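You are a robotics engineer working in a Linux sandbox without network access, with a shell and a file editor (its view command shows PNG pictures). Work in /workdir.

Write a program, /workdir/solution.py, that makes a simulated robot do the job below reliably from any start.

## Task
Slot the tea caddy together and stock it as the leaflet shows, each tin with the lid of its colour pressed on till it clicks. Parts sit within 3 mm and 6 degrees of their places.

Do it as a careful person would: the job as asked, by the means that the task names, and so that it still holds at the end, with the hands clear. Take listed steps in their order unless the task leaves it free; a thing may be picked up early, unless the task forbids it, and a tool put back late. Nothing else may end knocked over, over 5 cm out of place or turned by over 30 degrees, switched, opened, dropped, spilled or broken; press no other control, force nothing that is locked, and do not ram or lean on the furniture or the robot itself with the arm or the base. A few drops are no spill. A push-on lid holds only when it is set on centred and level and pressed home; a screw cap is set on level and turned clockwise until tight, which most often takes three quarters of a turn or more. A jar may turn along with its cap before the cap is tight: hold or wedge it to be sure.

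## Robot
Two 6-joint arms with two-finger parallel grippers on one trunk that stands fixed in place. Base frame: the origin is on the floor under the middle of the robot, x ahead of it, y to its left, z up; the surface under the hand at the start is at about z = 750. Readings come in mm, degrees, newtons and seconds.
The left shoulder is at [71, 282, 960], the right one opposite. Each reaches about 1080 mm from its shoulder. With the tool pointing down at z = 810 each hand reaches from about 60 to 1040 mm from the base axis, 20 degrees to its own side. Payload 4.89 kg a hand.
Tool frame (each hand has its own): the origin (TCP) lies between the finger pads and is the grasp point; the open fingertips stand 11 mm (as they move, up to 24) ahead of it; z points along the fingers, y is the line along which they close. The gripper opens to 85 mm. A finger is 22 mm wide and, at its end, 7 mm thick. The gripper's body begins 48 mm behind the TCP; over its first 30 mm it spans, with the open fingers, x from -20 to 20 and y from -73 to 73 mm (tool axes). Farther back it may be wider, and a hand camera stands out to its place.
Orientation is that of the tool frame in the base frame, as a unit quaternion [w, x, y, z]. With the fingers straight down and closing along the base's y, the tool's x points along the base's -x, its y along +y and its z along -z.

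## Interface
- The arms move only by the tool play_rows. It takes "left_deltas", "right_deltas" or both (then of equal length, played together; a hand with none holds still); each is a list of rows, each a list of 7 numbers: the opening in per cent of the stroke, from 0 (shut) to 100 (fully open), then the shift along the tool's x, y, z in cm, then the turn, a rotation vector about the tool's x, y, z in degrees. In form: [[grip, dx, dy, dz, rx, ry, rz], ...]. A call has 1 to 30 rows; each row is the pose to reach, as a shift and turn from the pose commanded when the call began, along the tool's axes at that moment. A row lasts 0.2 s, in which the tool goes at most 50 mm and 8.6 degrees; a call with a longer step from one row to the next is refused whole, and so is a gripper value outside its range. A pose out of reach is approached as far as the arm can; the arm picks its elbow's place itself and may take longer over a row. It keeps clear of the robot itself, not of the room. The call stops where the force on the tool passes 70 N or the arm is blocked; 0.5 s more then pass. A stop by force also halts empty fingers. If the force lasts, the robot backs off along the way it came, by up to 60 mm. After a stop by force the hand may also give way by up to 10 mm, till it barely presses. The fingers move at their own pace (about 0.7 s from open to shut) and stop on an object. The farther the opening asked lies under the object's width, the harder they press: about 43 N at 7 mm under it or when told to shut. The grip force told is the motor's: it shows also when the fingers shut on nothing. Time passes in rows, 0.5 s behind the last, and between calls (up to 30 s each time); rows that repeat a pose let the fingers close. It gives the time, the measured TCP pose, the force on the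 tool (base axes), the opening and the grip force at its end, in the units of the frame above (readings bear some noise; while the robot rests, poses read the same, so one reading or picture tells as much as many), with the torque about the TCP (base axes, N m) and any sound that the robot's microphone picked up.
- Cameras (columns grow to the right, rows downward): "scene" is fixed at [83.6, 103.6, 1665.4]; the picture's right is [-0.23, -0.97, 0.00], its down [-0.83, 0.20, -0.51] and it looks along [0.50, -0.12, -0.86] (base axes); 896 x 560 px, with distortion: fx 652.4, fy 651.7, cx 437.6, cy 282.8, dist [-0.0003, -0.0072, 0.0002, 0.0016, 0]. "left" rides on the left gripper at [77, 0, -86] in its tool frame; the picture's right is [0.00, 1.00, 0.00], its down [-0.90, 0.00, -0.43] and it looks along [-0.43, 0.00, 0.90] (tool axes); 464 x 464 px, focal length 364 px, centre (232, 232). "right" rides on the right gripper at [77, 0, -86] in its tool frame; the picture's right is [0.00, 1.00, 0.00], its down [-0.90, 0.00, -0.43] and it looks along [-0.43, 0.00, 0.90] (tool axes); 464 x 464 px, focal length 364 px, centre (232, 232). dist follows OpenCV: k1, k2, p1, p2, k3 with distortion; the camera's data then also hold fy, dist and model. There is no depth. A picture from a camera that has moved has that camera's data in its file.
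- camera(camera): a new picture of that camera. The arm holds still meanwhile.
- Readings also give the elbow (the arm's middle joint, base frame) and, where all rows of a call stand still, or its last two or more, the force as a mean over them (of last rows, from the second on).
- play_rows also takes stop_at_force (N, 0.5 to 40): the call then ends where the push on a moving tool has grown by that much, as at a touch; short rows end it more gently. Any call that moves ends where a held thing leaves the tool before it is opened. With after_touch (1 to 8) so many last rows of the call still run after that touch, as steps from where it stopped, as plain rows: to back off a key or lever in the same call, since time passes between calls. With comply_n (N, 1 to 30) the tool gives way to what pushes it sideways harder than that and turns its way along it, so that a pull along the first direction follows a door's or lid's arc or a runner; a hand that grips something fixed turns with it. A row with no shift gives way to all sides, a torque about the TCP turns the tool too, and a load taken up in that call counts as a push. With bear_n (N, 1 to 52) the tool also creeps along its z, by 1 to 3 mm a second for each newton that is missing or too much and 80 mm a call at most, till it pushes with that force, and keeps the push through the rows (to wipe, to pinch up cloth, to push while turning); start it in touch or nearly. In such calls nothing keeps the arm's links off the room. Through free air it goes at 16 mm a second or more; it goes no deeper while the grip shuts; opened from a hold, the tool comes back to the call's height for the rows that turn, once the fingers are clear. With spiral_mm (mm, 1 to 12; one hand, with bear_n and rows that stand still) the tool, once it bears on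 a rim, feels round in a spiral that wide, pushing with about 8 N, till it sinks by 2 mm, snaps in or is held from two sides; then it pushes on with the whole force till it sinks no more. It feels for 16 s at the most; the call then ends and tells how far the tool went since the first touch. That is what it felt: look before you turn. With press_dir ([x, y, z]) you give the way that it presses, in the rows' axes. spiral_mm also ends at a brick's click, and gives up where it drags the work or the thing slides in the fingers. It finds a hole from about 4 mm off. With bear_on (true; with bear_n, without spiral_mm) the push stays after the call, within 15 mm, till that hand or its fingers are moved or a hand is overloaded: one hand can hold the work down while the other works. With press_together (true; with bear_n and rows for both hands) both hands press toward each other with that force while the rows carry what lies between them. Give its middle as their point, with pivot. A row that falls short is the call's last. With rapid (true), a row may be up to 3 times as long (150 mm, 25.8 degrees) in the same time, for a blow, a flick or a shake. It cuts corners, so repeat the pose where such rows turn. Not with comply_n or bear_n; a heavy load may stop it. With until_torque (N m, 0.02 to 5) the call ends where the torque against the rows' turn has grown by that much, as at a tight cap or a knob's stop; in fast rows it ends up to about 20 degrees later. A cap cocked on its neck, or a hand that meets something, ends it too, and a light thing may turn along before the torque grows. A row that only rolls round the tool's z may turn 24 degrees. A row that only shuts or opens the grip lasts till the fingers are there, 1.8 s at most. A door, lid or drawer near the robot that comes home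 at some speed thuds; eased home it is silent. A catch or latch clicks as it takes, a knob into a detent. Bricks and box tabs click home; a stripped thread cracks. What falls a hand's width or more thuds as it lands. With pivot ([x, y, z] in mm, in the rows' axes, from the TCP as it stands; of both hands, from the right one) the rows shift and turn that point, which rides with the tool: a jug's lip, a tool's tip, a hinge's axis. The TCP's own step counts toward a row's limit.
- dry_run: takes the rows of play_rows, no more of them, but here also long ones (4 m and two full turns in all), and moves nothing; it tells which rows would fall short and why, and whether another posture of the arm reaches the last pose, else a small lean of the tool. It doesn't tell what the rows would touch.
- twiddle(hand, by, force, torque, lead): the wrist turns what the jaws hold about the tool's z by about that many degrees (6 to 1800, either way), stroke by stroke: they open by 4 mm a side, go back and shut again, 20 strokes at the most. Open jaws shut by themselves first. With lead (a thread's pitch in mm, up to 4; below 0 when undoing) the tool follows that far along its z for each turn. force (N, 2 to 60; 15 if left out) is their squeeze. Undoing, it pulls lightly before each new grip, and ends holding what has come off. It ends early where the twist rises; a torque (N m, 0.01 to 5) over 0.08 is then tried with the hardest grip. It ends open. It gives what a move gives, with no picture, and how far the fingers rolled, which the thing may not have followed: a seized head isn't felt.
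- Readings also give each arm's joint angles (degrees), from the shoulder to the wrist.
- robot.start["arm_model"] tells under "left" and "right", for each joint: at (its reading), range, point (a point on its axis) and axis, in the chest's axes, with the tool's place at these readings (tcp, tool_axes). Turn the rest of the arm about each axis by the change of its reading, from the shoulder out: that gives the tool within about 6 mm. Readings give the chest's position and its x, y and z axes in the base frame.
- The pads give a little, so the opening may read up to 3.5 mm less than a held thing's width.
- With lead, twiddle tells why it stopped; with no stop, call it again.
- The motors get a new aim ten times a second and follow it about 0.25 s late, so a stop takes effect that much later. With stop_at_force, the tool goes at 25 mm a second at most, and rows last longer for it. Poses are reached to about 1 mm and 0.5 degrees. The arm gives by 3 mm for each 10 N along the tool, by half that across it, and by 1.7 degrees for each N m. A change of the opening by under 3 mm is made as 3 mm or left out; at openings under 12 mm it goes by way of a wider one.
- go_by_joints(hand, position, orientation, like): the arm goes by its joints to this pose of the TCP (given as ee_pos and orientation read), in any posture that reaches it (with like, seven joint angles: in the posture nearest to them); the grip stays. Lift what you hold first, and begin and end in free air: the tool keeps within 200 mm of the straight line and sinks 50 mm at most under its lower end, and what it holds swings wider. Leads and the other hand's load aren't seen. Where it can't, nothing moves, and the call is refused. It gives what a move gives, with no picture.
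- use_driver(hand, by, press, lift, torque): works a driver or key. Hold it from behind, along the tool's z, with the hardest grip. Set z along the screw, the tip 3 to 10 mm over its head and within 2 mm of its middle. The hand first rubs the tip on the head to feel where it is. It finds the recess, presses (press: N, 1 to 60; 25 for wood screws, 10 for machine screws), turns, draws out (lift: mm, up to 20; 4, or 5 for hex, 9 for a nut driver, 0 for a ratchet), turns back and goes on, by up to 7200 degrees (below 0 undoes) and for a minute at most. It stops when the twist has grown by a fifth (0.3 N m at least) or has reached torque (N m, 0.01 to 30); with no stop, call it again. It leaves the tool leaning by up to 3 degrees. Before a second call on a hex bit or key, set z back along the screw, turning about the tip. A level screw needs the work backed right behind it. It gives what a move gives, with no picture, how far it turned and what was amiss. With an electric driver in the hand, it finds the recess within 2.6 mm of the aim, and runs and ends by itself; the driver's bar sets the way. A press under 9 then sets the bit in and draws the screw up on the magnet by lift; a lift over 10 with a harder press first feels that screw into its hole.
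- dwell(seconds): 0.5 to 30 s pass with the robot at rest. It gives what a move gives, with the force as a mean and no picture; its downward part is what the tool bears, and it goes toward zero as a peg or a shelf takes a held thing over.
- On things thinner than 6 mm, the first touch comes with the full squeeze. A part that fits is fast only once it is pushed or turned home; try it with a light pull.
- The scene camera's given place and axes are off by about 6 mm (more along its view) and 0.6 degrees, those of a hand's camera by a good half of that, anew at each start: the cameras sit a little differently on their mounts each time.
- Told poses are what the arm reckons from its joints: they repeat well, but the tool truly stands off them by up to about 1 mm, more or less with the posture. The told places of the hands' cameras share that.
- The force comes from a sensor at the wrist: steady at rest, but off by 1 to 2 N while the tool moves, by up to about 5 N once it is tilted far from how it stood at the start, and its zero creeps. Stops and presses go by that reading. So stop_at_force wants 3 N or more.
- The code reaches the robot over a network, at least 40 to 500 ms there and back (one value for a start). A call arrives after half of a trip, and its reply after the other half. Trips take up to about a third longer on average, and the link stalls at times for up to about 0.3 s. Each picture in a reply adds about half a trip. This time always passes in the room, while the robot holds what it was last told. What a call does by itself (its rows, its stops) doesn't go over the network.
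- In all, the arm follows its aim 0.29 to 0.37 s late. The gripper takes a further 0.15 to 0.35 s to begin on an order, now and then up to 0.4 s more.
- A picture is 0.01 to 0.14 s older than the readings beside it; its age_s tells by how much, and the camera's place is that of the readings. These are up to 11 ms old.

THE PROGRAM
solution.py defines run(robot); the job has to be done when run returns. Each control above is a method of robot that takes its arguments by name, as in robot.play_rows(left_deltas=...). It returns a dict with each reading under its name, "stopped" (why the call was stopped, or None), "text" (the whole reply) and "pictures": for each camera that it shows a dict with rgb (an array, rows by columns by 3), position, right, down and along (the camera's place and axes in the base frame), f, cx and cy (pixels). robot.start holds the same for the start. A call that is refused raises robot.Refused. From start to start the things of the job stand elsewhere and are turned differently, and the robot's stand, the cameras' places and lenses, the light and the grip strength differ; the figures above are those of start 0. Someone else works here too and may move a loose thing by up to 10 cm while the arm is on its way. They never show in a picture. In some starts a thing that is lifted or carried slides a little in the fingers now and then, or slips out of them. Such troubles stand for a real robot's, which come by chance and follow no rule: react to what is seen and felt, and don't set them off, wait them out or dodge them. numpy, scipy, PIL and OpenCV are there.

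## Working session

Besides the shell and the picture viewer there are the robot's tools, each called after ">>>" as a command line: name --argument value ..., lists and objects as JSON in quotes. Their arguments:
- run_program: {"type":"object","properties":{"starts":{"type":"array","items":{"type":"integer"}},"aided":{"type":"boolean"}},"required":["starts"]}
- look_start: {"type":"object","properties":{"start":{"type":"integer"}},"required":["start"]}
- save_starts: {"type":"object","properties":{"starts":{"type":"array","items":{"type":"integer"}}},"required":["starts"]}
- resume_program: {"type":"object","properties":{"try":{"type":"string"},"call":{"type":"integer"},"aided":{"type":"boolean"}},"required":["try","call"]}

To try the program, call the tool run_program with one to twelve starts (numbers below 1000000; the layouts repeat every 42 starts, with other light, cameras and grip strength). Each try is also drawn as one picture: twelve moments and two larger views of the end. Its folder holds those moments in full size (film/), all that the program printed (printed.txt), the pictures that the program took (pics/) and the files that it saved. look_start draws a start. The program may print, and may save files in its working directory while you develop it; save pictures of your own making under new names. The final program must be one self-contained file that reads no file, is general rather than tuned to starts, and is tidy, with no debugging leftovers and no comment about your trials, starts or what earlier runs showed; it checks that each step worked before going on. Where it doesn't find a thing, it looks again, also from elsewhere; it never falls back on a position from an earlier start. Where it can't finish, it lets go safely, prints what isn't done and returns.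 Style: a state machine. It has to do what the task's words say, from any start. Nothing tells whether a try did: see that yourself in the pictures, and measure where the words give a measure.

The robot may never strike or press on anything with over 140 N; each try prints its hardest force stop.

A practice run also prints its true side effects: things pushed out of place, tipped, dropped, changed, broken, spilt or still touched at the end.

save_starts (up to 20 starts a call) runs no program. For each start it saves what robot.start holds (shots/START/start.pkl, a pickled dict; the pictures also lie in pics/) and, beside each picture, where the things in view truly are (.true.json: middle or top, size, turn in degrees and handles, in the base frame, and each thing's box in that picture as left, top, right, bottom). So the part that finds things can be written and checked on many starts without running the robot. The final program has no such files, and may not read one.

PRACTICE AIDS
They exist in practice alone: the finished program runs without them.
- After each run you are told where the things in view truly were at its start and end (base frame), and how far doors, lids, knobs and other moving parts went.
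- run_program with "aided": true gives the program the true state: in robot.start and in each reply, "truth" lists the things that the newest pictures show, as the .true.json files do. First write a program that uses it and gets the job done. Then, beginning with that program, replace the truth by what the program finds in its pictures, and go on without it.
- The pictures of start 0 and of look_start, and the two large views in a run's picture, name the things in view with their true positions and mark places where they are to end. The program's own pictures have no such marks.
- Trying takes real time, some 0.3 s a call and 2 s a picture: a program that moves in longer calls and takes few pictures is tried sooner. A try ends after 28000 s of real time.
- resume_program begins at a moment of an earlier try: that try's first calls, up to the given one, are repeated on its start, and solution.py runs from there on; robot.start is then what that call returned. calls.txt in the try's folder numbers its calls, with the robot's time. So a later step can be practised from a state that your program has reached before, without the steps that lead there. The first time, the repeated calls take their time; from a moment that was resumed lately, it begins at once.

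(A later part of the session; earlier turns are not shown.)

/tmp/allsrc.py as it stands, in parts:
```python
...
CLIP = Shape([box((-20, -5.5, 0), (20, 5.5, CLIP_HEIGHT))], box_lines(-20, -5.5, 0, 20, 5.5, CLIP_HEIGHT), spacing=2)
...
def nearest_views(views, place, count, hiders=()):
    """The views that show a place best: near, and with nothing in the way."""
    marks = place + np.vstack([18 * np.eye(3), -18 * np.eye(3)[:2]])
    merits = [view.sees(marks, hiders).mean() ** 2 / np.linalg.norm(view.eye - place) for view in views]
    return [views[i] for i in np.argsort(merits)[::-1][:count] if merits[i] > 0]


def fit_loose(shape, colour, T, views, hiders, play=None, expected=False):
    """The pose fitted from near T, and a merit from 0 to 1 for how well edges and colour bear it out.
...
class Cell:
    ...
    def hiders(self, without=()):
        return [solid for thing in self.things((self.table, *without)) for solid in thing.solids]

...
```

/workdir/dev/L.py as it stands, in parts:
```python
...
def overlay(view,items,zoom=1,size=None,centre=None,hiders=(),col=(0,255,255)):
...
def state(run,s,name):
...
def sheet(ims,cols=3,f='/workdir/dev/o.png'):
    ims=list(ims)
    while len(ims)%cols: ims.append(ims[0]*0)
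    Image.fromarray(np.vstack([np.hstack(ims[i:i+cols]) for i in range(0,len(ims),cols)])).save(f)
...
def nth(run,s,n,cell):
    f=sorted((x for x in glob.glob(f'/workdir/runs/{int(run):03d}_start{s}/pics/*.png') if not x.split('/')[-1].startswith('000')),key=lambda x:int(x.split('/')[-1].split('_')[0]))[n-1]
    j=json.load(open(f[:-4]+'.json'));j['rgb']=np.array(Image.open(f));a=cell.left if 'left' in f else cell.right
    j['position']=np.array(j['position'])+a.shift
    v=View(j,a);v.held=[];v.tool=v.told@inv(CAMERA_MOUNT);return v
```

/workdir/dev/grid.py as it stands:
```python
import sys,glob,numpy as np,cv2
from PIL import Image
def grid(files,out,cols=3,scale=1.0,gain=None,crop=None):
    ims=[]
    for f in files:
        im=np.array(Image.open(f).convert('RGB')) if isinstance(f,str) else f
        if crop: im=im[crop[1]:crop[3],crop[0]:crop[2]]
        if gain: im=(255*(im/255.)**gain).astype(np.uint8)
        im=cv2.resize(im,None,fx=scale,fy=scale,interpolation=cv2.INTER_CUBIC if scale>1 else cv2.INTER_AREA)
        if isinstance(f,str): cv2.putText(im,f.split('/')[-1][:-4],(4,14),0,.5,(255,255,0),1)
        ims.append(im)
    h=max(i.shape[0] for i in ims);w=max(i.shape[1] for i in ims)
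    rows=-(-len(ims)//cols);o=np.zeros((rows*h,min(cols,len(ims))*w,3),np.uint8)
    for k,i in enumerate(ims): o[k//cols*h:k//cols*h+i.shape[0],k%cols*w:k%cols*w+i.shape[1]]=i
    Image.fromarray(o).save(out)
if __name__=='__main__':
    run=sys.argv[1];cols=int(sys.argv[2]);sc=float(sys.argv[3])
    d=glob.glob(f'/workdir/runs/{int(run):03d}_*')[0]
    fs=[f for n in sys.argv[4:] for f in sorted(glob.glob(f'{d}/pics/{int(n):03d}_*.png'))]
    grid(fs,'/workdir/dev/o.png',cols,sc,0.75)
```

>>> run_program --starts '[227,228,229,230,231,232,233,234,235,236,237,238]'

```text
start 227: the program ran to its end; ended at 1326 s after 589 calls; force stops 0; side effects: none; picture: runs/044_start227/film.png
truly, at the start (base frame, mm): caddy base middle [515.0, -6.0, 760.0], turned -45.0 degrees; short wall middle [679.0, 156.0, 785.0], turned 45.0 degrees; short wall middle [703.0, 132.0, 785.0], turned 45.0 degrees; short wall middle [727.0, 107.0, 785.0], turned 45.0 degrees; short wall middle [751.0, 83.0, 785.0], turned 45.0 degrees; long wall middle [655.0, 180.0, 780.0], turned 45.0 degrees; long wall middle [631.0, 204.0, 780.0], turned 45.0 degrees; tall wall middle [607.0, 228.0, 810.0], turned 45.0 degrees; green tea tin middle [760.0, -173.0, 793.0], turned -45.0 degrees; red tea tin middle [822.0, 36.0, 787.0], turned -17.0 degrees; yellow tea tin middle [903.0, -8.0, 787.0], turned 67.0 degrees; white pot middle [963.0, -119.0, 794.0], turned 42.0 degrees; white name clip middle [560.0, -206.0, 766.0], turned -135.0 degrees; brown pot middle [872.0, -277.0, 797.0], turned 43.0 degrees; brown name clip middle [852.0, -111.0, 766.0], turned 97.0 degrees; blue pot middle [940.0, -243.0, 794.0], turned 86.0 degrees
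truly, at the end (base frame, mm): caddy base middle [515.0, -6.0, 760.0], turned -45.0 degrees; short wall middle [588.0, -78.0, 787.0], turned 45.0 degrees; short wall middle [540.0, -30.0, 787.0], turned 45.0 degrees; short wall middle [491.0, 18.0, 787.0], turned 45.0 degrees; short wall middle [443.0, 66.0, 787.0], turned 45.0 degrees; long wall middle [468.0, -54.0, 792.0], turned -45.0 degrees; long wall middle [516.0, -6.0, 792.0], turned -45.0 degrees; tall wall middle [563.0, 42.0, 822.0], turned -45.0 degrees; red tea tin middle [540.0, 17.0, 807.0], turned -1.0 degrees; yellow tea tin middle [588.0, -30.0, 807.0], turned 127.0 degrees; white pot middle [442.0, 18.0, 814.0], turned 87.0 degrees; white name clip middle [421.0, -8.0, 807.0], turned 135.0 degrees; brown pot middle [491.0, -30.0, 814.0], turned 160.0 degrees; brown name clip middle [468.0, -54.0, 807.0], turned 135.0 degrees; blue pot middle [539.0, -79.0, 814.0], turned 30.0 degrees; blue name clip middle [517.0, -103.0, 807.0], turned -45.0 degrees
The caddy is put together and stocked.
589 calls recover@116 survey@122 recover@160 recover@222 recover@409 survey@413 recover@541 survey@549

start 228: the program ran to its end; ended at 1048 s after 485 calls; force stops 0; side effects: none; picture: runs/044_start228/film.png
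truly, at the start (base frame, mm): caddy base middle [474.0, 21.0, 760.0], turned -45.0 degrees; short wall middle [643.0, 191.0, 785.0], turned 45.0 degrees; short wall middle [668.0, 167.0, 785.0], turned 45.0 degrees; short wall middle [692.0, 143.0, 785.0], turned 45.0 degrees; short wall middle [716.0, 119.0, 785.0], turned 45.0 degrees; long wall middle [619.0, 215.0, 780.0], turned 45.0 degrees; long wall middle [595.0, 239.0, 780.0], turned 45.0 degrees; tall wall middle [571.0, 263.0, 810.0], turned 45.0 degrees; green tea tin middle [725.0, -138.0, 793.0], turned -45.0 degrees; red tea tin middle [797.0, -230.0, 793.0], turned 71.0 degrees; yellow tea tin middle [674.0, -69.0, 793.0], turned 40.0 degrees; white pot middle [941.0, -120.0, 794.0], turned -70.0 degrees; white name clip middle [583.0, -213.0, 766.0], turned 70.0 degrees; brown pot middle [740.0, -37.0, 800.0], turned -139.0 degrees; brown name clip middle [555.0, -101.0, 760.0], turned -135.0 degrees; blue pot middle [696.0, -216.0, 800.0], turned -156.0 degrees
truly, at the end (base frame, mm): caddy base middle [474.0, 21.0, 760.0], turned -45.0 degrees; short wall middle [547.0, -50.0, 787.0], turned 45.0 degrees; short wall middle [498.0, -2.0, 787.0], turned 45.0 degrees; short wall middle [450.0, 46.0, 787.0], turned 45.0 degrees; short wall middle [402.0, 94.0, 787.0], turned 45.0 degrees; long wall middle [426.0, -26.0, 792.0], turned 135.0 degrees; long wall middle [474.0, 22.0, 792.0], turned -45.0 degrees; tall wall middle [522.0, 70.0, 822.0], turned -45.0 degrees; green tea tin middle [450.0, 93.0, 807.0], turned -45.0 degrees; red tea tin middle [499.0, 46.0, 807.0], turned 176.0 degrees; yellow tea tin middle [547.0, -3.0, 807.0], turned 66.0 degrees; white pot middle [401.0, 46.0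, 814.0], turned -9.0 degrees; white name clip middle [378.0, 22.0, 807.0], turned 135.0 degrees; brown pot middle [450.0, -3.0, 814.0], turned -153.0 degrees; brown name clip middle [426.0, -26.0, 807.0], turned 134.0 degrees; blue pot middle [498.0, -51.0, 814.0], turned -81.0 degrees
The caddy is put together and stocked.
485 calls recover@330 survey@334

start 229: the program ran to its end; ended at 1193 s after 525 calls; force stops 0; side effects: none; picture: runs/044_start229/film.png
truly, at the start (base frame, mm): caddy base middle [501.0, -3.0, 760.0], turned -44.0 degrees; short wall middle [679.0, 156.0, 785.0], turned 45.0 degrees; short wall middle [703.0, 132.0, 785.0], turned 45.0 degrees; short wall middle [727.0, 107.0, 785.0], turned 45.0 degrees; short wall middle [751.0, 83.0, 785.0], turned 45.0 degrees; long wall middle [655.0, 180.0, 780.0], turned 45.0 degrees; long wall middle [631.0, 204.0, 780.0], turned 45.0 degrees; tall wall middle [607.0, 228.0, 810.0], turned 45.0 degrees; green tea tin middle [760.0, -173.0, 793.0], turned -45.0 degrees; red tea tin middle [820.0, -233.0, 793.0], turned -45.0 degrees; yellow tea tin middle [728.0, -92.0, 793.0], turned 19.0 degrees; white pot middle [940.0, -194.0, 798.0], turned -15.0 degrees; white name clip middle [676.0, -359.0, 755.0], turned 149.0 degrees; brown pot middle [892.0, -270.0, 794.0], turned 80.0 degrees; brown name clip middle [1021.0, -85.0, 760.0], turned 123.0 degrees; blue pot middle [880.0, 7.0, 794.0], turned -2.0 degrees
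truly, at the end (base frame, mm): caddy base middle [501.0, -4.0, 760.0], turned -44.0 degrees; short wall middle [574.0, -75.0, 787.0], turned 46.0 degrees; short wall middle [525.0, -28.0, 787.0], turned 46.0 degrees; short wall middle [476.0, 20.0, 787.0], turned 46.0 degrees; short wall middle [427.0, 67.0, 787.0], turned 46.0 degrees; long wall middle [453.0, -53.0, 792.0], turned 136.0 degrees; long wall middle [500.0, -4.0, 792.0], turned -44.0 degrees; tall wall middle [547.0, 45.0, 822.0], turned -44.0 degrees; green tea tin middle [475.0, 69.0, 807.0], turned 2.0 degrees; red tea tin middle [524.0, 22.0, 807.0], turned 62.0 degrees; yellow tea tin middle [573.0, -27.0, 807.0], turned -10.0 degrees; white pot middle [427.0, 19.0, 814.0], turned 45.0 degrees; white name clip middle [403.0, -5.0, 807.0], turned -44.0 degrees; brown pot middle [476.0, -29.0, 814.0], turned -158.0 degrees; brown name clip middle [451.0, -52.0, 807.0], turned 136.0 degrees; blue pot middle [526.0, -76.0, 814.0], turned 74.0 degrees
The caddy is put together and stocked.
525 calls

start 230: the program ran to its end; ended at 1177 s after 501 calls; force stops 0; side effects: none; picture: runs/044_start230/film.png
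truly, at the start (base frame, mm): caddy base middle [346.0, 359.0, 760.0], turned -3.0 degrees; short wall middle [370.0, 590.0, 785.0], turned 90.0 degrees; short wall middle [404.0, 590.0, 785.0], turned 90.0 degrees; short wall middle [438.0, 590.0, 785.0], turned 90.0 degrees; short wall middle [472.0, 590.0, 785.0], turned 90.0 degrees; green tea tin middle [660.0, 415.0, 793.0], turned 0.0 degrees; red tea tin middle [786.0, 353.0, 793.0], turned -65.0 degrees; yellow tea tin middle [582.0, 322.0, 793.0], turned -135.0 degrees; white pot middle [629.0, 635.0, 794.0], turned -174.0 degrees; white name clip middle [827.0, 230.0, 760.0], turned 155.0 degrees; brown pot middle [666.0, 556.0, 797.0], turned 94.0 degrees; brown name clip middle [489.0, 229.0, 760.0], turned 43.0 degrees; blue pot middle [583.0, 524.0, 800.0], turned -123.0 degrees; blue name clip middle [678.0, 335.0, 766.0], turned -164.0 degrees; green tin lid middle [832.0, 453.0, 757.0], turned -7.0 degrees; red tin lid middle [787.0, 680.0, 757.0], turned -154.0 degrees
truly, at the end (base frame, mm): caddy base middle [346.0, 359.0, 760.0], turned -2.0 degrees; short wall middle [448.0, 354.0, 787.0], turned 88.0 degrees; short wall middle [380.0, 357.0, 787.0], turned 88.0 degrees; short wall middle [312.0, 360.0, 787.0], turned 88.0 degrees; short wall middle [244.0, 362.0, 787.0], turned 88.0 degrees; long wall middle [344.0, 290.0, 792.0], turned 178.0 degrees; long wall middle [346.0, 358.0, 792.0], turned 178.0 degrees; tall wall middle [349.0, 426.0, 822.0], turned 178.0 degrees; red tea tin middle [349.0, 392.0, 807.0], turned -37.0 degrees; yellow tea tin middle [416.0, 390.0, 807.0], turned -138.0 degrees; white pot middle [277.0, 327.0, 814.0], turned 169.0 degrees; white name clip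 middle [275.0, 293.0, 807.0], turned -2.0 degrees; brown pot middle [346.0, 324.0, 814.0], turned 137.0 degrees; brown name clip middle [344.0, 290.0, 807.0], turned -2.0 degrees; blue pot middle [413.0, 322.0, 814.0], turned -80.0 degrees; blue name clip middle [412.0, 288.0, 807.0], turned 178.0 degrees
The caddy is put together and stocked.
501 calls recover@138 recover@166 recover@190 recover@234 survey@240 recover@311 survey@315

start 231: the program ran to its end; ended at 1038 s after 471 calls; force stops 0; side effects: none; picture: runs/044_start231/film.png
truly, at the start (base frame, mm): caddy base middle [447.0, 95.0, 760.0], turned -46.0 degrees; short wall middle [637.0, 259.0, 785.0], turned 45.0 degrees; short wall middle [661.0, 235.0, 785.0], turned 45.0 degrees; short wall middle [686.0, 211.0, 785.0], turned 45.0 degrees; short wall middle [710.0, 187.0, 785.0], turned 45.0 degrees; long wall middle [613.0, 282.0, 780.0], turned 45.0 degrees; long wall middle [589.0, 306.0, 780.0], turned 45.0 degrees; tall wall middle [565.0, 330.0, 810.0], turned 45.0 degrees; green tea tin middle [725.0, -67.0, 793.0], turned -45.0 degrees; red tea tin middle [780.0, -208.0, 792.0], turned -17.0 degrees; yellow tea tin middle [656.0, 0.0, 793.0], turned 76.0 degrees; white pot middle [907.0, 104.0, 794.0], turned -172.0 degrees; white name clip middle [861.0, -178.0, 760.0], turned 76.0 degrees; brown pot middle [969.0, 2.0, 794.0], turned 72.0 degrees; brown name clip middle [520.0, -95.0, 766.0], turned 0.0 degrees; blue pot middle [780.0, 64.0, 798.0], turned 47.0 degrees
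truly, at the end (base frame, mm): caddy base middle [447.0, 95.0, 760.0], turned -46.0 degrees; short wall middle [518.0, 21.0, 787.0], turned 44.0 degrees; short wall middle [471.0, 71.0, 787.0], turned 44.0 degrees; short wall middle [424.0, 120.0, 787.0], turned 44.0 degrees; short wall middle [377.0, 169.0, 787.0], turned 44.0 degrees; long wall middle [398.0, 48.0, 792.0], turned 134.0 degrees; long wall middle [447.0, 95.0, 792.0], turned 134.0 degrees; tall wall middle [496.0, 142.0, 822.0], turned 134.0 degrees; red tea tin middle [472.0, 118.0, 807.0], turned 103.0 degrees; yellow tea tin middle [520.0, 69.0, 807.0], turned 45.0 degrees; white pot middle [376.0, 121.0, 814.0], turned -174.0 degrees; white name clip middle [351.0, 97.0, 807.0], turned 133.0 degrees; brown pot middle [422.0, 71.0, 814.0], turned 146.0 degrees; brown name clip middle [398.0, 49.0, 807.0], turned -46.0 degrees; blue pot middle [469.0, 22.0, 814.0], turned 91.0 degrees; blue name clip middle [445.0, -1.0, 807.0], turned -46.0 degrees
The caddy is put together and stocked.
471 calls recover@118

start 232: the program ran to its end; ended at 1105 s after 468 calls; force stops 0; side effects: none; picture: runs/044_start232/film.png
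truly, at the start (base frame, mm): caddy base middle [544.0, -50.0, 760.0], turned -45.0 degrees; short wall middle [714.0, 120.0, 785.0], turned 45.0 degrees; short wall middle [738.0, 96.0, 785.0], turned 45.0 degrees; short wall middle [762.0, 72.0, 785.0], turned 45.0 degrees; short wall middle [786.0, 48.0, 785.0], turned 45.0 degrees; long wall middle [690.0, 144.0, 780.0], turned 45.0 degrees; long wall middle [666.0, 168.0, 780.0], turned 45.0 degrees; tall wall middle [642.0, 192.0, 810.0], turned 45.0 degrees; green tea tin middle [795.0, -209.0, 793.0], turned -45.0 degrees; red tea tin middle [710.0, -51.0, 787.0], turned 122.0 degrees; yellow tea tin middle [900.0, 52.0, 787.0], turned -22.0 degrees; white pot middle [959.0, -223.0, 800.0], turned 164.0 degrees; white name clip middle [657.0, -210.0, 766.0], turned 19.0 degrees; brown pot middle [733.0, -139.0, 800.0], turned 90.0 degrees; brown name clip middle [791.0, -459.0, 760.0], turned 29.0 degrees; blue pot middle [845.0, -149.0, 800.0], turned -11.0 degrees
truly, at the end (base frame, mm): caddy base middle [544.0, -50.0, 760.0], turned -45.0 degrees; short wall middle [617.0, -121.0, 787.0], turned 45.0 degrees; short wall middle [569.0, -74.0, 787.0], turned 45.0 degrees; short wall middle [520.0, -26.0, 787.0], turned 45.0 degrees; short wall middle [472.0, 22.0, 787.0], turned 45.0 degrees; long wall middle [497.0, -98.0, 792.0], turned -45.0 degrees; long wall middle [545.0, -50.0, 792.0], turned 135.0 degrees; tall wall middle [592.0, -1.0, 822.0], turned -45.0 degrees; green tea tin middle [520.0, 22.0, 807.0], turned -105.0 degrees; red tea tin middle [568.0, -27.0, 807.0], turned 122.0 degrees; yellow tea tin middle [617.0, -73.0, 807.0], turned 23.0 degrees; white pot middle [473.0,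 -27.0, 814.0], turned -136.0 degrees; white name clip middle [449.0, -51.0, 807.0], turned 135.0 degrees; brown pot middle [521.0, -75.0, 814.0], turned 135.0 degrees; brown name clip middle [497.0, -99.0, 807.0], turned 135.0 degrees; blue pot middle [568.0, -121.0, 814.0], turned -56.0 degrees
The caddy is put together and stocked.
468 calls

start 233: the program ran to its end; ended at 1146 s after 507 calls; force stops 0; side effects: none; picture: runs/044_start233/film.png
truly, at the start (base frame, mm): caddy base middle [532.0, 40.0, 760.0], turned -40.0 degrees; short wall middle [714.0, 191.0, 785.0], turned 45.0 degrees; short wall middle [738.0, 167.0, 785.0], turned 45.0 degrees; short wall middle [762.0, 143.0, 785.0], turned 45.0 degrees; short wall middle [786.0, 119.0, 785.0], turned 45.0 degrees; long wall middle [690.0, 215.0, 780.0], turned 45.0 degrees; long wall middle [666.0, 239.0, 780.0], turned 45.0 degrees; tall wall middle [642.0, 263.0, 810.0], turned 45.0 degrees; green tea tin middle [795.0, -138.0, 793.0], turned -45.0 degrees; red tea tin middle [811.0, -228.0, 793.0], turned -123.0 degrees; yellow tea tin middle [990.0, -2.0, 787.0], turned -100.0 degrees; white pot middle [921.0, -95.0, 800.0], turned -167.0 degrees; white name clip middle [547.0, -156.0, 760.0], turned 140.0 degrees; brown pot middle [899.0, 88.0, 794.0], turned -134.0 degrees; brown name clip middle [640.0, -250.0, 755.0], turned 132.0 degrees; blue pot middle [781.0, -15.0, 800.0], turned 172.0 degrees
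truly, at the end (base frame, mm): caddy base middle [531.0, 39.0, 760.0], turned -40.0 degrees; short wall middle [610.0, -25.0, 787.0], turned 50.0 degrees; short wall middle [558.0, 18.0, 787.0], turned 50.0 degrees; short wall middle [506.0, 61.0, 787.0], turned 50.0 degrees; short wall middle [453.0, 105.0, 787.0], turned 50.0 degrees; long wall middle [489.0, -13.0, 792.0], turned -40.0 degrees; long wall middle [532.0, 40.0, 792.0], turned -40.0 degrees; tall wall middle [575.0, 92.0, 822.0], turned -39.0 degrees; green tea tin middle [502.0, 110.0, 807.0], turned 5.0 degrees; red tea tin middle [555.0, 65.0, 807.0], turned 2.0 degrees; yellow tea tin middle [607.0, 24.0, 807.0], turned -4.0 degrees; white pot middle [457.0, 57.0, 814.0], turned -131.0 degrees; white name clip middle [437.0, 30.0, 807.0], turned 140.0 degrees; brown pot middle [511.0, 14.0, 814.0], turned -84.0 degrees; brown name clip middle [489.0, -12.0, 807.0], turned 140.0 degrees; blue pot middle [563.0, -30.0, 814.0], turned -167.0 degrees
The caddy is put together and stocked.
507 calls recover@237 survey@247

start 234: the program ran to its end; ended at 1049 s after 500 calls; force stops 0; side effects: none; picture: runs/044_start234/film.png
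truly, at the start (base frame, mm): caddy base middle [445.0, 24.0, 760.0], turned -47.0 degrees; short wall middle [643.0, 191.0, 785.0], turned 45.0 degrees; short wall middle [668.0, 167.0, 785.0], turned 45.0 degrees; short wall middle [692.0, 143.0, 785.0], turned 45.0 degrees; short wall middle [716.0, 119.0, 785.0], turned 45.0 degrees; long wall middle [619.0, 215.0, 780.0], turned 45.0 degrees; long wall middle [595.0, 239.0, 780.0], turned 45.0 degrees; tall wall middle [571.0, 263.0, 810.0], turned 45.0 degrees; green tea tin middle [713.0, -132.0, 793.0], turned -45.0 degrees; red tea tin middle [925.0, -25.0, 787.0], turned 63.0 degrees; yellow tea tin middle [848.0, 83.0, 787.0], turned -46.0 degrees; white pot middle [948.0, -131.0, 794.0], turned 123.0 degrees; white name clip middle [704.0, -270.0, 766.0], turned -119.0 degrees; brown pot middle [668.0, -32.0, 800.0], turned 131.0 degrees; brown name clip middle [831.0, -64.0, 764.0], turned -150.0 degrees; blue pot middle [768.0, 21.0, 794.0], turned 129.0 degrees
truly, at the end (base frame, mm): caddy base middle [446.0, 25.0, 760.0], turned -47.0 degrees; short wall middle [516.0, -50.0, 787.0], turned 43.0 degrees; short wall middle [469.0, -1.0, 787.0], turned 43.0 degrees; short wall middle [423.0, 49.0, 787.0], turned 43.0 degrees; short wall middle [377.0, 99.0, 787.0], turned 43.0 degrees; long wall middle [396.0, -22.0, 792.0], turned 133.0 degrees; long wall middle [446.0, 24.0, 792.0], turned 133.0 degrees; tall wall middle [496.0, 71.0, 822.0], turned 133.0 degrees; green tea tin middle [425.0, 98.0, 807.0], turned -49.0 degrees; red tea tin middle [471.0, 47.0, 807.0], turned -179.0 degrees; yellow tea tin middle [518.0, -2.0, 807.0], turned -80.0 degrees; white pot middle [375.0, 51.0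, 814.0], turned -179.0 degrees; white name clip middle [350.0, 27.0, 807.0], turned -47.0 degrees; brown pot middle [421.0, 1.0, 814.0], turned 174.0 degrees; brown name clip middle [396.0, -22.0, 807.0], turned -47.0 degrees; blue pot middle [468.0, -48.0, 814.0], turned 127.0 degrees
The caddy is put together and stocked.
500 calls recover@206 survey@213

start 235: the program ran to its end; ended at 1224 s after 506 calls; force stops 0; side effects: none; picture: runs/044_start235/film.png
truly, at the start (base frame, mm): caddy base middle [491.0, -47.0, 760.0], turned -43.0 degrees; short wall middle [643.0, 120.0, 785.0], turned 45.0 degrees; short wall middle [668.0, 96.0, 785.0], turned 45.0 degrees; short wall middle [692.0, 72.0, 785.0], turned 45.0 degrees; short wall middle [716.0, 48.0, 785.0], turned 45.0 degrees; long wall middle [619.0, 144.0, 780.0], turned 45.0 degrees; long wall middle [595.0, 168.0, 780.0], turned 45.0 degrees; tall wall middle [571.0, 192.0, 810.0], turned 45.0 degrees; green tea tin middle [725.0, -209.0, 793.0], turned -45.0 degrees; red tea tin middle [832.0, 44.0, 787.0], turned -26.0 degrees; yellow tea tin middle [589.0, -332.0, 791.0], turned -91.0 degrees; white pot middle [871.0, -57.0, 794.0], turned 28.0 degrees; white name clip middle [709.0, -281.0, 766.0], turned -74.0 degrees; brown pot middle [951.0, -183.0, 794.0], turned -6.0 degrees; brown name clip middle [459.0, -216.0, 760.0], turned 46.0 degrees; blue pot middle [842.0, -196.0, 800.0], turned 29.0 degrees
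truly, at the end (base frame, mm): caddy base middle [490.0, -48.0, 760.0], turned -43.0 degrees; short wall middle [565.0, -117.0, 787.0], turned 47.0 degrees; short wall middle [515.0, -71.0, 787.0], turned 47.0 degrees; short wall middle [465.0, -24.0, 787.0], turned 47.0 degrees; short wall middle [415.0, 22.0, 787.0], turned 47.0 degrees; long wall middle [444.0, -98.0, 792.0], turned -43.0 degrees; long wall middle [490.0, -48.0, 792.0], turned 137.0 degrees; tall wall middle [536.0, 3.0, 822.0], turned -43.0 degrees; green tea tin middle [464.0, 23.0, 807.0], turned 45.0 degrees; red tea tin middle [513.0, -23.0, 807.0], turned -9.0 degrees; yellow tea tin middle [564.0, -69.0, 807.0], turned -74.0 degrees; white pot middle [418.0, -27.0, 814.0], turned 91.0 degrees; white name clip middle [395.0, -52.0, 807.0], turned -43.0 degrees; brown pot middle [467.0, -74.0, 814.0], turned 116.0 degrees; brown name clip middle [444.0, -97.0, 807.0], turned 138.0 degrees; blue pot middle [517.0, -119.0, 814.0], turned -14.0 degrees
The caddy is put together and stocked.
506 calls

start 236: the program ran to its end; ended at 1102 s after 492 calls; force stops 0; side effects: none; picture: runs/044_start236/film.png
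truly, at the start (base frame, mm): caddy base middle [514.0, 161.0, 760.0], turned -42.0 degrees; short wall middle [714.0, 332.0, 785.0], turned 45.0 degrees; short wall middle [738.0, 308.0, 785.0], turned 45.0 degrees; short wall middle [762.0, 284.0, 785.0], turned 45.0 degrees; short wall middle [786.0, 260.0, 785.0], turned 45.0 degrees; long wall middle [690.0, 356.0, 780.0], turned 45.0 degrees; long wall middle [666.0, 380.0, 780.0], turned 45.0 degrees; tall wall middle [642.0, 404.0, 810.0], turned 45.0 degrees; green tea tin middle [795.0, 4.0, 793.0], turned -45.0 degrees; red tea tin middle [893.0, -79.0, 793.0], turned 138.0 degrees; yellow tea tin middle [860.0, -146.0, 790.0], turned 136.0 degrees; white pot middle [986.0, 8.0, 798.0], turned 171.0 degrees; white name clip middle [784.0, -213.0, 764.0], turned -67.0 degrees; brown pot middle [907.0, 266.0, 794.0], turned -149.0 degrees; brown name clip middle [721.0, -199.0, 755.0], turned 172.0 degrees; blue pot middle [796.0, 124.0, 800.0], turned -45.0 degrees
truly, at the end (base frame, mm): caddy base middle [515.0, 160.0, 760.0], turned -42.0 degrees; short wall middle [592.0, 93.0, 787.0], turned 48.0 degrees; short wall middle [541.0, 138.0, 787.0], turned 48.0 degrees; short wall middle [490.0, 183.0, 787.0], turned 48.0 degrees; short wall middle [439.0, 228.0, 787.0], turned 49.0 degrees; long wall middle [471.0, 110.0, 792.0], turned -42.0 degrees; long wall middle [516.0, 161.0, 792.0], turned -42.0 degrees; tall wall middle [561.0, 212.0, 822.0], turned -42.0 degrees; green tea tin middle [488.0, 232.0, 807.0], turned -42.0 degrees; red tea tin middle [538.0, 185.0, 807.0], turned -99.0 degrees; yellow tea tin middle [589.0, 141.0, 807.0], turned -100.0 degrees; white pot middle [442.0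, 181.0, 814.0], turned -169.0 degrees; white name clip middle [420.0, 155.0, 807.0], turned -42.0 degrees; brown pot middle [494.0, 135.0, 814.0], turned -160.0 degrees; brown name clip middle [472.0, 110.0, 807.0], turned -42.0 degrees; blue pot middle [544.0, 90.0, 814.0], turned -42.0 degrees
The caddy is put together and stocked.
492 calls

start 237: the program ran to its end; ended at 975 s after 477 calls; force stops 0; side effects: none; picture: runs/044_start237/film.png
truly, at the start (base frame, mm): caddy base middle [500.0, 136.0, 760.0], turned -49.0 degrees; short wall middle [679.0, 297.0, 785.0], turned 45.0 degrees; short wall middle [703.0, 273.0, 785.0], turned 45.0 degrees; short wall middle [727.0, 249.0, 785.0], turned 45.0 degrees; short wall middle [751.0, 225.0, 785.0], turned 45.0 degrees; long wall middle [655.0, 321.0, 780.0], turned 45.0 degrees; long wall middle [631.0, 345.0, 780.0], turned 45.0 degrees; tall wall middle [607.0, 369.0, 810.0], turned 45.0 degrees; green tea tin middle [760.0, -32.0, 793.0], turned -45.0 degrees; red tea tin middle [872.0, -163.0, 787.0], turned -114.0 degrees; yellow tea tin middle [700.0, 28.0, 793.0], turned -45.0 degrees; white pot middle [942.0, 122.0, 794.0], turned 47.0 degrees; white name clip middle [945.0, -94.0, 760.0], turned 173.0 degrees; brown pot middle [890.0, 181.0, 794.0], turned -109.0 degrees; brown name clip middle [781.0, 163.0, 760.0], turned 159.0 degrees; blue pot middle [861.0, -25.0, 800.0], turned -65.0 degrees
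truly, at the end (base frame, mm): caddy base middle [501.0, 136.0, 760.0], turned -49.0 degrees; short wall middle [569.0, 59.0, 787.0], turned 41.0 degrees; short wall middle [524.0, 110.0, 787.0], turned 41.0 degrees; short wall middle [479.0, 161.0, 787.0], turned 41.0 degrees; short wall middle [434.0, 212.0, 787.0], turned 41.0 degrees; long wall middle [450.0, 90.0, 792.0], turned 131.0 degrees; long wall middle [502.0, 135.0, 792.0], turned 131.0 degrees; tall wall middle [553.0, 180.0, 822.0], turned 131.0 degrees; green tea tin middle [483.0, 208.0, 807.0], turned -49.0 degrees; red tea tin middle [527.0, 157.0, 807.0], turned -27.0 degrees; yellow tea tin middle [573.0, 105.0, 807.0], turned -79.0 degrees; white pot middle [432.0, 163.0, 814.0], turned 89.0 degrees; white name clip middle [405.0, 141.0, 807.0], turned 131.0 degrees; brown pot middle [476.0, 111.0, 814.0], turned -142.0 degrees; brown name clip middle [451.0, 90.0, 807.0], turned 131.0 degrees; blue pot middle [521.0, 61.0, 814.0], turned -69.0 degrees
The caddy is put together and stocked.
477 calls

start 238: the program ran to its end; ended at 1140 s after 477 calls; force stops 0; side effects: none; picture: runs/044_start238/film.png
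truly, at the start (base frame, mm): caddy base middle [474.0, -50.0, 760.0], turned -45.0 degrees; short wall middle [643.0, 120.0, 785.0], turned 45.0 degrees; short wall middle [668.0, 96.0, 785.0], turned 45.0 degrees; short wall middle [692.0, 72.0, 785.0], turned 45.0 degrees; short wall middle [716.0, 48.0, 785.0], turned 45.0 degrees; long wall middle [619.0, 144.0, 780.0], turned 45.0 degrees; long wall middle [595.0, 168.0, 780.0], turned 45.0 degrees; tall wall middle [571.0, 192.0, 810.0], turned 45.0 degrees; green tea tin middle [716.0, -206.0, 793.0], turned -48.0 degrees; red tea tin middle [840.0, -304.0, 787.0], turned -103.0 degrees; yellow tea tin middle [769.0, -113.0, 793.0], turned -67.0 degrees; white pot middle [824.0, 24.0, 794.0], turned -153.0 degrees; white name clip middle [583.0, -335.0, 764.0], turned -147.0 degrees; brown pot middle [843.0, -169.0, 800.0], turned 40.0 degrees; brown name clip middle [527.0, -281.0, 755.0], turned -90.0 degrees; blue pot middle [749.0, -25.0, 797.0], turned 65.0 degrees
truly, at the end (base frame, mm): caddy base middle [474.0, -50.0, 760.0], turned -45.0 degrees; short wall middle [546.0, -122.0, 787.0], turned 45.0 degrees; short wall middle [497.0, -74.0, 787.0], turned 45.0 degrees; short wall middle [449.0, -26.0, 787.0], turned 45.0 degrees; short wall middle [401.0, 22.0, 787.0], turned 45.0 degrees; long wall middle [425.0, -98.0, 792.0], turned 135.0 degrees; long wall middle [473.0, -50.0, 792.0], turned 135.0 degrees; tall wall middle [521.0, -2.0, 822.0], turned 135.0 degrees; red tea tin middle [498.0, -25.0, 807.0], turned -27.0 degrees; yellow tea tin middle [546.0, -75.0, 807.0], turned -24.0 degrees; white pot middle [402.0, -27.0, 814.0], turned -153.0 degrees; white name clip middle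 [377.0, -50.0, 807.0], turned 135.0 degrees; brown pot middle [449.0, -74.0, 814.0], turned -5.0 degrees; brown name clip middle [425.0, -98.0, 807.0], turned -45.0 degrees; blue pot middle [498.0, -122.0, 814.0], turned 20.0 degrees; blue name clip middle [473.0, -146.0, 807.0], turned 136.0 degrees
The caddy is put together and stocked.
477 calls
```

```bash
cd /workdir/dev; cat tr.py; cat > truth.txt <<'E'
44 227 588 -78 540 -30 491 18 443 66 468 -54 516 -6 563 42 x x 540 17 588 -30 442 18 421 -8 491 -30 468 -54 539 -79
44 228 547 -50 498 -2 450 46 402 94 426 -26 474 22 522 70 450 93 499 46 547 -3 401 46 378 22 450 -3 426 -26 498 -51
44 229 574 -75 525 -28 476 20 427 67 453 -53 500 -4 547 45 475 69 524 22 573 -27 427 19 403 -5 476 -29 451 -52 526 -76
44 230 448 354 380 357 312 360 244 362 344 290 346 358 349 426 x x 349 392 416 390 277 327 275 293 346 324 344 290 413 322
44 231 518 21 471 71 424 120 377 169 398 48 447 95 496 142 x x 472 118 520 69 376 121 351 97 422 71 398 49 469 22
44 232 617 -121 569 -74 520 -26 472 22 497 -98 545 -50 592 -1 520 22 568 -27 617 -73 473 -27 449 -51 521 -75 497 -99 568 -121
44 233 610 -25 558 18 506 61 453 105 489 -13 532 40 575 92 502 110 555 65 607 24 457 57 437 30 511 14 489 -12 563 -30
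44 234 516 -50 469 -1 423 49 377 99 396 -22 446 24 496 71 425 98 471 47 518 -2 375 51 350 27 421 1 396 -22 468 -48
44 235 565 -117 515 -71 465 -24 415 22 444 -98 490 -48 536 3 464 23 513 -23 564 -69 418 -27 395 -52 467 -74 444 -97 517 -119
44 236 592 93 541 138 490 183 439 228 471 110 516 161 561 212 488 232 538 185 589 141 442 181 420 155 494 135 472 110 544 90
44 237 569 59 524 110 479 161 434 212 450 90 502 135 553 180 483 208 527 157 573 105 432 163 405 141 476 111 451 90 521 61
44 238 546 -122 497 -74 449 -26 401 22 425 -98 473 -50 521 -2 x x 498 -25 546 -75 402 -27 377 -50 449 -74 425 -98 498 -122
E
python tr.py 2>&1 | tail -40; cd ..; grep -h recover runs/044*/log.txt | cut -c1-120
```

```text
from L import *
NAMES=['green lid','red lid','yellow lid','white pot','white name clip','brown pot','brown name clip','blue pot']
PL=np.array([(-68,34),(0,34),(68,34),(-68,-34),(-68,-68),(0,-34),(0,-68),(68,-34)],float)
W=np.array([(102,0),(34,0),(-34,0),(-102,0),(0,-68),(0,0),(0,68)],float)
def truths():
    for l in open('/workdir/dev/truth.txt'):
        f=l.split();run,s=int(f[0]),int(f[1]);p=np.array([np.nan if x=='x' else float(x) for x in f[2:]]).reshape(-1,2)
        w=p[:7];c=w.mean(0);zw=(w-c)@(1,1j);a=np.angle((zw*np.conj(W@(1,1j))).sum())
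        e=((p[7:]-c)@(1,1j))*np.exp(-1j*a)-PL@(1,1j)
        yield run,s,np.c_[e.real,e.imag]
if __name__=='__main__':
    A=[];M=[]
    for run,s,e in truths():
        j=state(run,s,'*_review');m=[]
        for n in NAMES:
            st=next(x for x in j.steps if x.thing.name==n);m.append((inv(st.goal)@st.thing.T)[:2,3] @ st.place[:2,:2].T)
            m[-1]=(inv(j.cell.base.T)@st.thing.T)[:2,3]-st.place[:2,3]
        A.append(e);M.append(m)
        print(s,'true',np.hypot(*e.T).round(1),'meas err',np.hypot(*(np.array(m)-e).T).round(1))
    A=np.array(A);M=np.array(M)
    print('true mean',np.nanmean(A,0).T,'sd',np.nanstd(A,0).T,sep='\n');print('meas-true mean',np.nanmean(M-A,0).T,'sd',np.nanstd(M-A,0).T,sep='\n')
227 true [nan 1.3 0.3 1.4 2.2 0.7 0.4 1.4] meas err [nan 0.8 0.7 0.2 0.7 0.5 0.4 0.7]
228 true [1.1 0.9 1.3 1.  0.2 0.9 0.3 1. ] meas err [0.5 0.2 0.5 0.  0.4 0.6 0.1 0.6]
229 true [1.3 1.5 0.3 0.8 1.3 0.9 2.3 0.5] meas err [0.7 0.6 0.7 0.3 1.1 0.5 1.3 0.3]
230 true [nan 1.5 0.8 0.2 0.6 1.2 0.5 0.5] meas err [nan 0.2 0.8 0.8 0.7 0.6 0.1 0.7]
231 true [nan 0.6 1.2 0.3 0.4 1.  0.8 0.8] meas err [nan 0.5 0.7 0.4 0.2 0.5 0.3 0.6]
232 true [0.2 1.6 0.2 1.  0.8 1.1 0.8 1.4] meas err [0.3 0.6 0.2 0.3 0.3 0.4 0.2 0.8]
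233 true [1.2 1.8 1.7 0.8 1.  0.9 0.8 0.4] meas err [0.3 0.6 0.6 0.5 0.4 0.5 0.6 0.3]
234 true [0.8 0.5 0.7 0.1 0.7 0.3 0.4 0.8] meas err [0.2 0.4 0.3 0.3 0.4 0.2 0.7 0.5]
235 true [1.1 0.4 1.  1.2 1.2 1.4 0.6 0.3] meas err [0.5 0.6 0.  0.1 0.4 0.3 0.6 0.4]
236 true [1.1 1.2 0.3 0.8 0.4 0.8 1.3 0.3] meas err [0.7 0.5 0.4 1.  0.5 0.3 0.8 0.7]
237 true [1.1 0.8 2.  1.2 0.7 1.8 0.6 0.8] meas err [1.  0.6 1.1 0.6 1.  0.9 0.6 0.8]
238 true [nan 1.3 1.3 1.4 0.2 0.2 0.3 0.7] meas err [nan 0.6 0.5 0.4 0.1 0.3 0.5 0.5]
true mean
[[ 0.28  0.59  0.65  0.07  0.31  0.42 -0.12  0.1 ]
 [ 0.44 -0.11  0.22 -0.04 -0.04 -0.41  0.15 -0.22]]
sd
[[0.65 0.69 0.61 0.87 0.88 0.59 0.75 0.49]
 [0.64 0.77 0.58 0.36 0.33 0.59 0.51 0.6 ]]
meas-true mean
[[-0.02 -0.14 -0.19  0.08  0.02  0.06  0.24  0.18]
 [ 0.03  0.19  0.13 -0.11 -0.04  0.2  -0.19  0.17]]
sd
[[0.4  0.35 0.37 0.39 0.47 0.29 0.43 0.42]
 [0.4  0.32 0.44 0.26 0.37 0.35 0.32 0.35]]
recover short wall call 116 pic 38 t 239 the short wall slipped out of the fingers
recover short wall call 160 pic 48 t 351 the short wall slipped out of the fingers
recover long wall call 222 pic 63 t 482 the long wall slipped out of the fingers
recover red lid call 409 pic 107 t 918 the fingers missed the red lid
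recover blue pot call 541 pic 139 t 1212 the blue pot slipped out of the fingers
recover yellow tin call 330 pic 87 t 728 the fingers missed the yellow tin
recover long wall call 138 pic 42 t 308 the long wall slipped out of the fingers
recover tall wall call 166 pic 49 t 376 the tall wall slipped out of the fingers
recover long wall call 190 pic 55 t 430 the long wall slipped out of the fingers
recover white name clip call 234 pic 66 t 540 the white name clip cannot be got at
recover green tin call 311 pic 85 t 757 the fingers missed the green tin
recover short wall call 118 pic 39 t 246 the short wall slipped out of the fingers
recover brown name clip call 237 pic 66 t 531 a finger met something beside the brown name clip
recover white name clip call 206 pic 59 t 408 the fingers missed the white name clip
```

```bash
cd /workdir; grep -n -B14 -A16 "cannot be got at" runs/044_start230/log.txt | cut -c1-140; grep -n -B9 -A12 "a finger met" runs/044_start233/log.txt | cut -c1-140
```

```text
121-   fit_level 1 0.97 [0.3, 0.1]
122-   fit tall wall 2 0.96 [0.2, 0.1]
123-   fit_held [0.0, 0.3, -0.5]
124-   feel 6 True 0.5 [0.0, -0.2, -0.4]
125-   feel 22 True 0.4 [0.4, -0.2, 1.2]
126-   fit_level 1 0.94 [0.3, 0.0]
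127-   fit tall wall 1 0.94 [0.8, 0.1]
128-   error [0.0, 0.0, 0.0] True
129-sight white name clip call 226 pic 63 t 514 
130-   fit white name clip 1 0.42 [7.4, 5.4]
131-   fit white name clip 2 0.54 [2.8, 4.8]
132-   fit white name clip 3 0.55 [0.3, 3.9]
133-   slot None
134-   slot 0.412
135:recover white name clip call 234 pic 66 t 540 the white name clip cannot be got at
136-   feel 25 False 0.1 [-1.7, 0.4, -0.7]
137-sight white name clip call 236 pic 66 t 576 
138-   fit white name clip 1 0.61 [1.4, 1.9]
139-   fit white name clip 2 0.43 [3.4, 2.8]
140-survey white name clip call 240 pic 68 t 581 the white name clip is not to be found
141-   find white name clip 3 0.8 ([656.4, 28.9, -0.0], 0)
142-sight white name clip call 248 pic 71 t 606 
143-   fit white name clip 1 1.0 [0.5, 0.1]
144-   slot None
145-   slot 0.005
146-   plan left final 14.8 lean 38 open 22.0
147-   fit_level 1 0.93 [0.3, 0.6]
148-   fit white name clip 2 0.93 [0.1, 0.2]
149-   fit_held [-0.2, 0.5, -0.2]
150-   feel 6 True -0.4 [0.5, -1.0, 1.0]
151-   feel 25 True -0.5 [0.9, -0.3, 2.1]
123-   fit brown name clip 1 0.94 [0.9, 6.1]
124-   fit brown name clip 2 0.8 [0.6, 6.1]
125-   slot 0.563
126-   slot 0.061
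127-   plan right STOPOVER 11.9 lean 45 open 51.0
128-   fit_level 1 0.89 [1.3, 0.1]
129-   fit brown name clip 3 0.83 [0.6, 1.8]
130-   fit_level 1 0.84 [1.1, 2.0]
131-   feel 8 True 7.9 [0.2, -0.5, 0.3]
132:recover brown name clip call 237 pic 66 t 531 a finger met something beside the brown name clip
133-   feel 25 False 0.7 [0.5, -0.3, -0.2]
134-sight brown name clip call 239 pic 66 t 536 
135-   fit brown name clip 1 0.32 [8.0, 5.0]
136-   fit brown name clip 2 0.26 [2.1, 6.0]
137-survey brown name clip call 247 pic 68 t 556 the brown name clip is not to be found
138-   find brown name clip 3 0.91 ([431.8, 36.4, 5.5], 90)
139-sight brown name clip call 257 pic 71 t 579 
140-   fit brown name clip 1 0.92 [0.8, 0.5]
141-   fit brown name clip 2 0.91 [0.6, 1.2]
142-   slot 0.211
143-   slot 0.077
144-   plan left STOPOVER 9.2 lean 46 open 51.0
```

View /workdir/runs/044_start230/film.png

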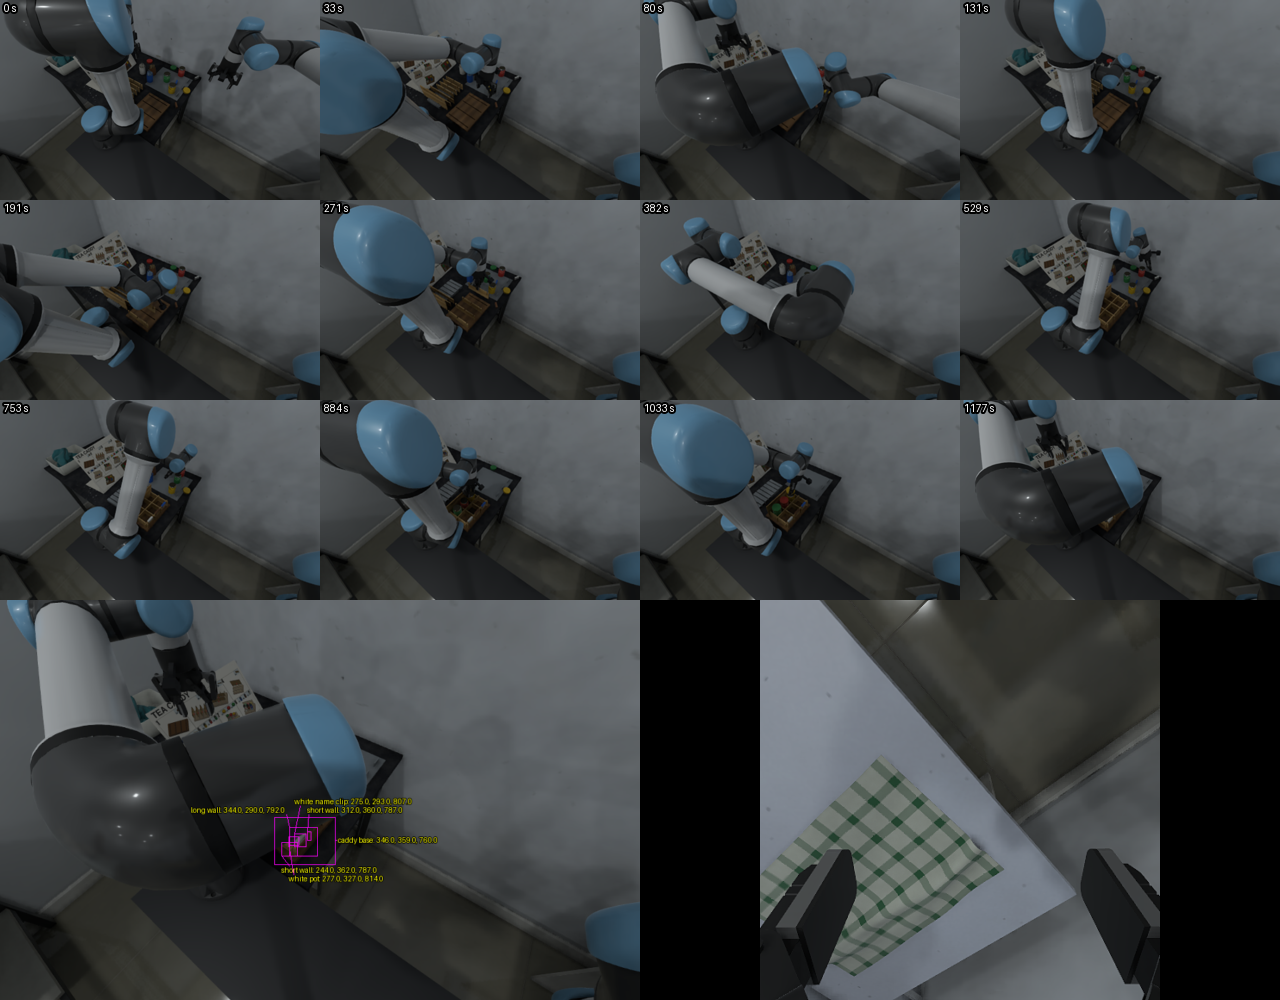

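```bash
cd /workdir; grep -n "find white name" runs/044_start230/log.txt | cut -c1-140; grep -n "find brown name" runs/044_start233/log.txt; sed -n 118,123p runs/044_start233/log.txt; cd dev; cat > t2.py <<'E'
from L import *
ims=[]
j=state(44,230,'248_sight');Tt=j.thing.T
j=state(44,230,'226_sight');T0=j.thing.T;print(T0,Tt)
j=state(0,0,sorted(glob.glob('/workdir/runs/044_start230/state_0*find_stock*'))[0]);c=j.cell
hid=c.hiders([c.tray])
near=nearest_views(j.views,Tt[:3,3]+20*Z,5,hid)
for T in (T0,Tt):
  for v in (near*3)[:5]: ims.append(overlay(v,[(CLIP,T)],3,260,hiders=hid))
  print(fit_loose(CLIP,'white',T,near,hid)[1])
j=state(44,233,'237_recover');c=j.cell;t=j.thing;print(t.T)
for n in range(62,67): ims.append(overlay(nth(44,233,n,c),[(CLIP,t.T)],2,260))
sheet(ims,5)
E
python t2.py
```

```text
14:   find white name clip 16 0.84 ([652.9, 31.1, 6.5], 36)
141:   find white name clip 3 0.8 ([656.4, 28.9, -0.0], 0)
15:   find brown name clip 16 0.87 ([459.3, 35.8, 5.5], 90)
138:   find brown name clip 3 0.91 ([431.8, 36.4, 5.5], 90)
   fit white name clip 1 1.0 [0.4, 0.2]
   fit_level 2 0.97 [1.4, 0.1]
   fit white name clip 2 0.99 [0.5, 0.2]
   error [1.4, 0.0, 0.1] True
sight brown name clip call 228 pic 63 t 500 
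   fit brown name clip 1 0.94 [0.9, 6.1]
[[  0.74   0.42   0.54 824.81]
 [ -0.34   0.91  -0.24 232.68]
 [ -0.59  -0.01   0.81 755.84]
 [  0.     0.     0.     1.  ]] [[  0.91   0.42   0.   828.31]
 [ -0.42   0.91   0.   230.43]
 [  0.    -0.     1.   749.38]
 [  0.     0.     0.     1.  ]]
0.8378378378378378
0.6380838524284709
[[  -0.64    0.03   -0.77  649.84]
 [   0.77   -0.01   -0.64 -242.4 ]
 [  -0.02   -1.     -0.02  754.55]
 [   0.      0.      0.      1.  ]]
```

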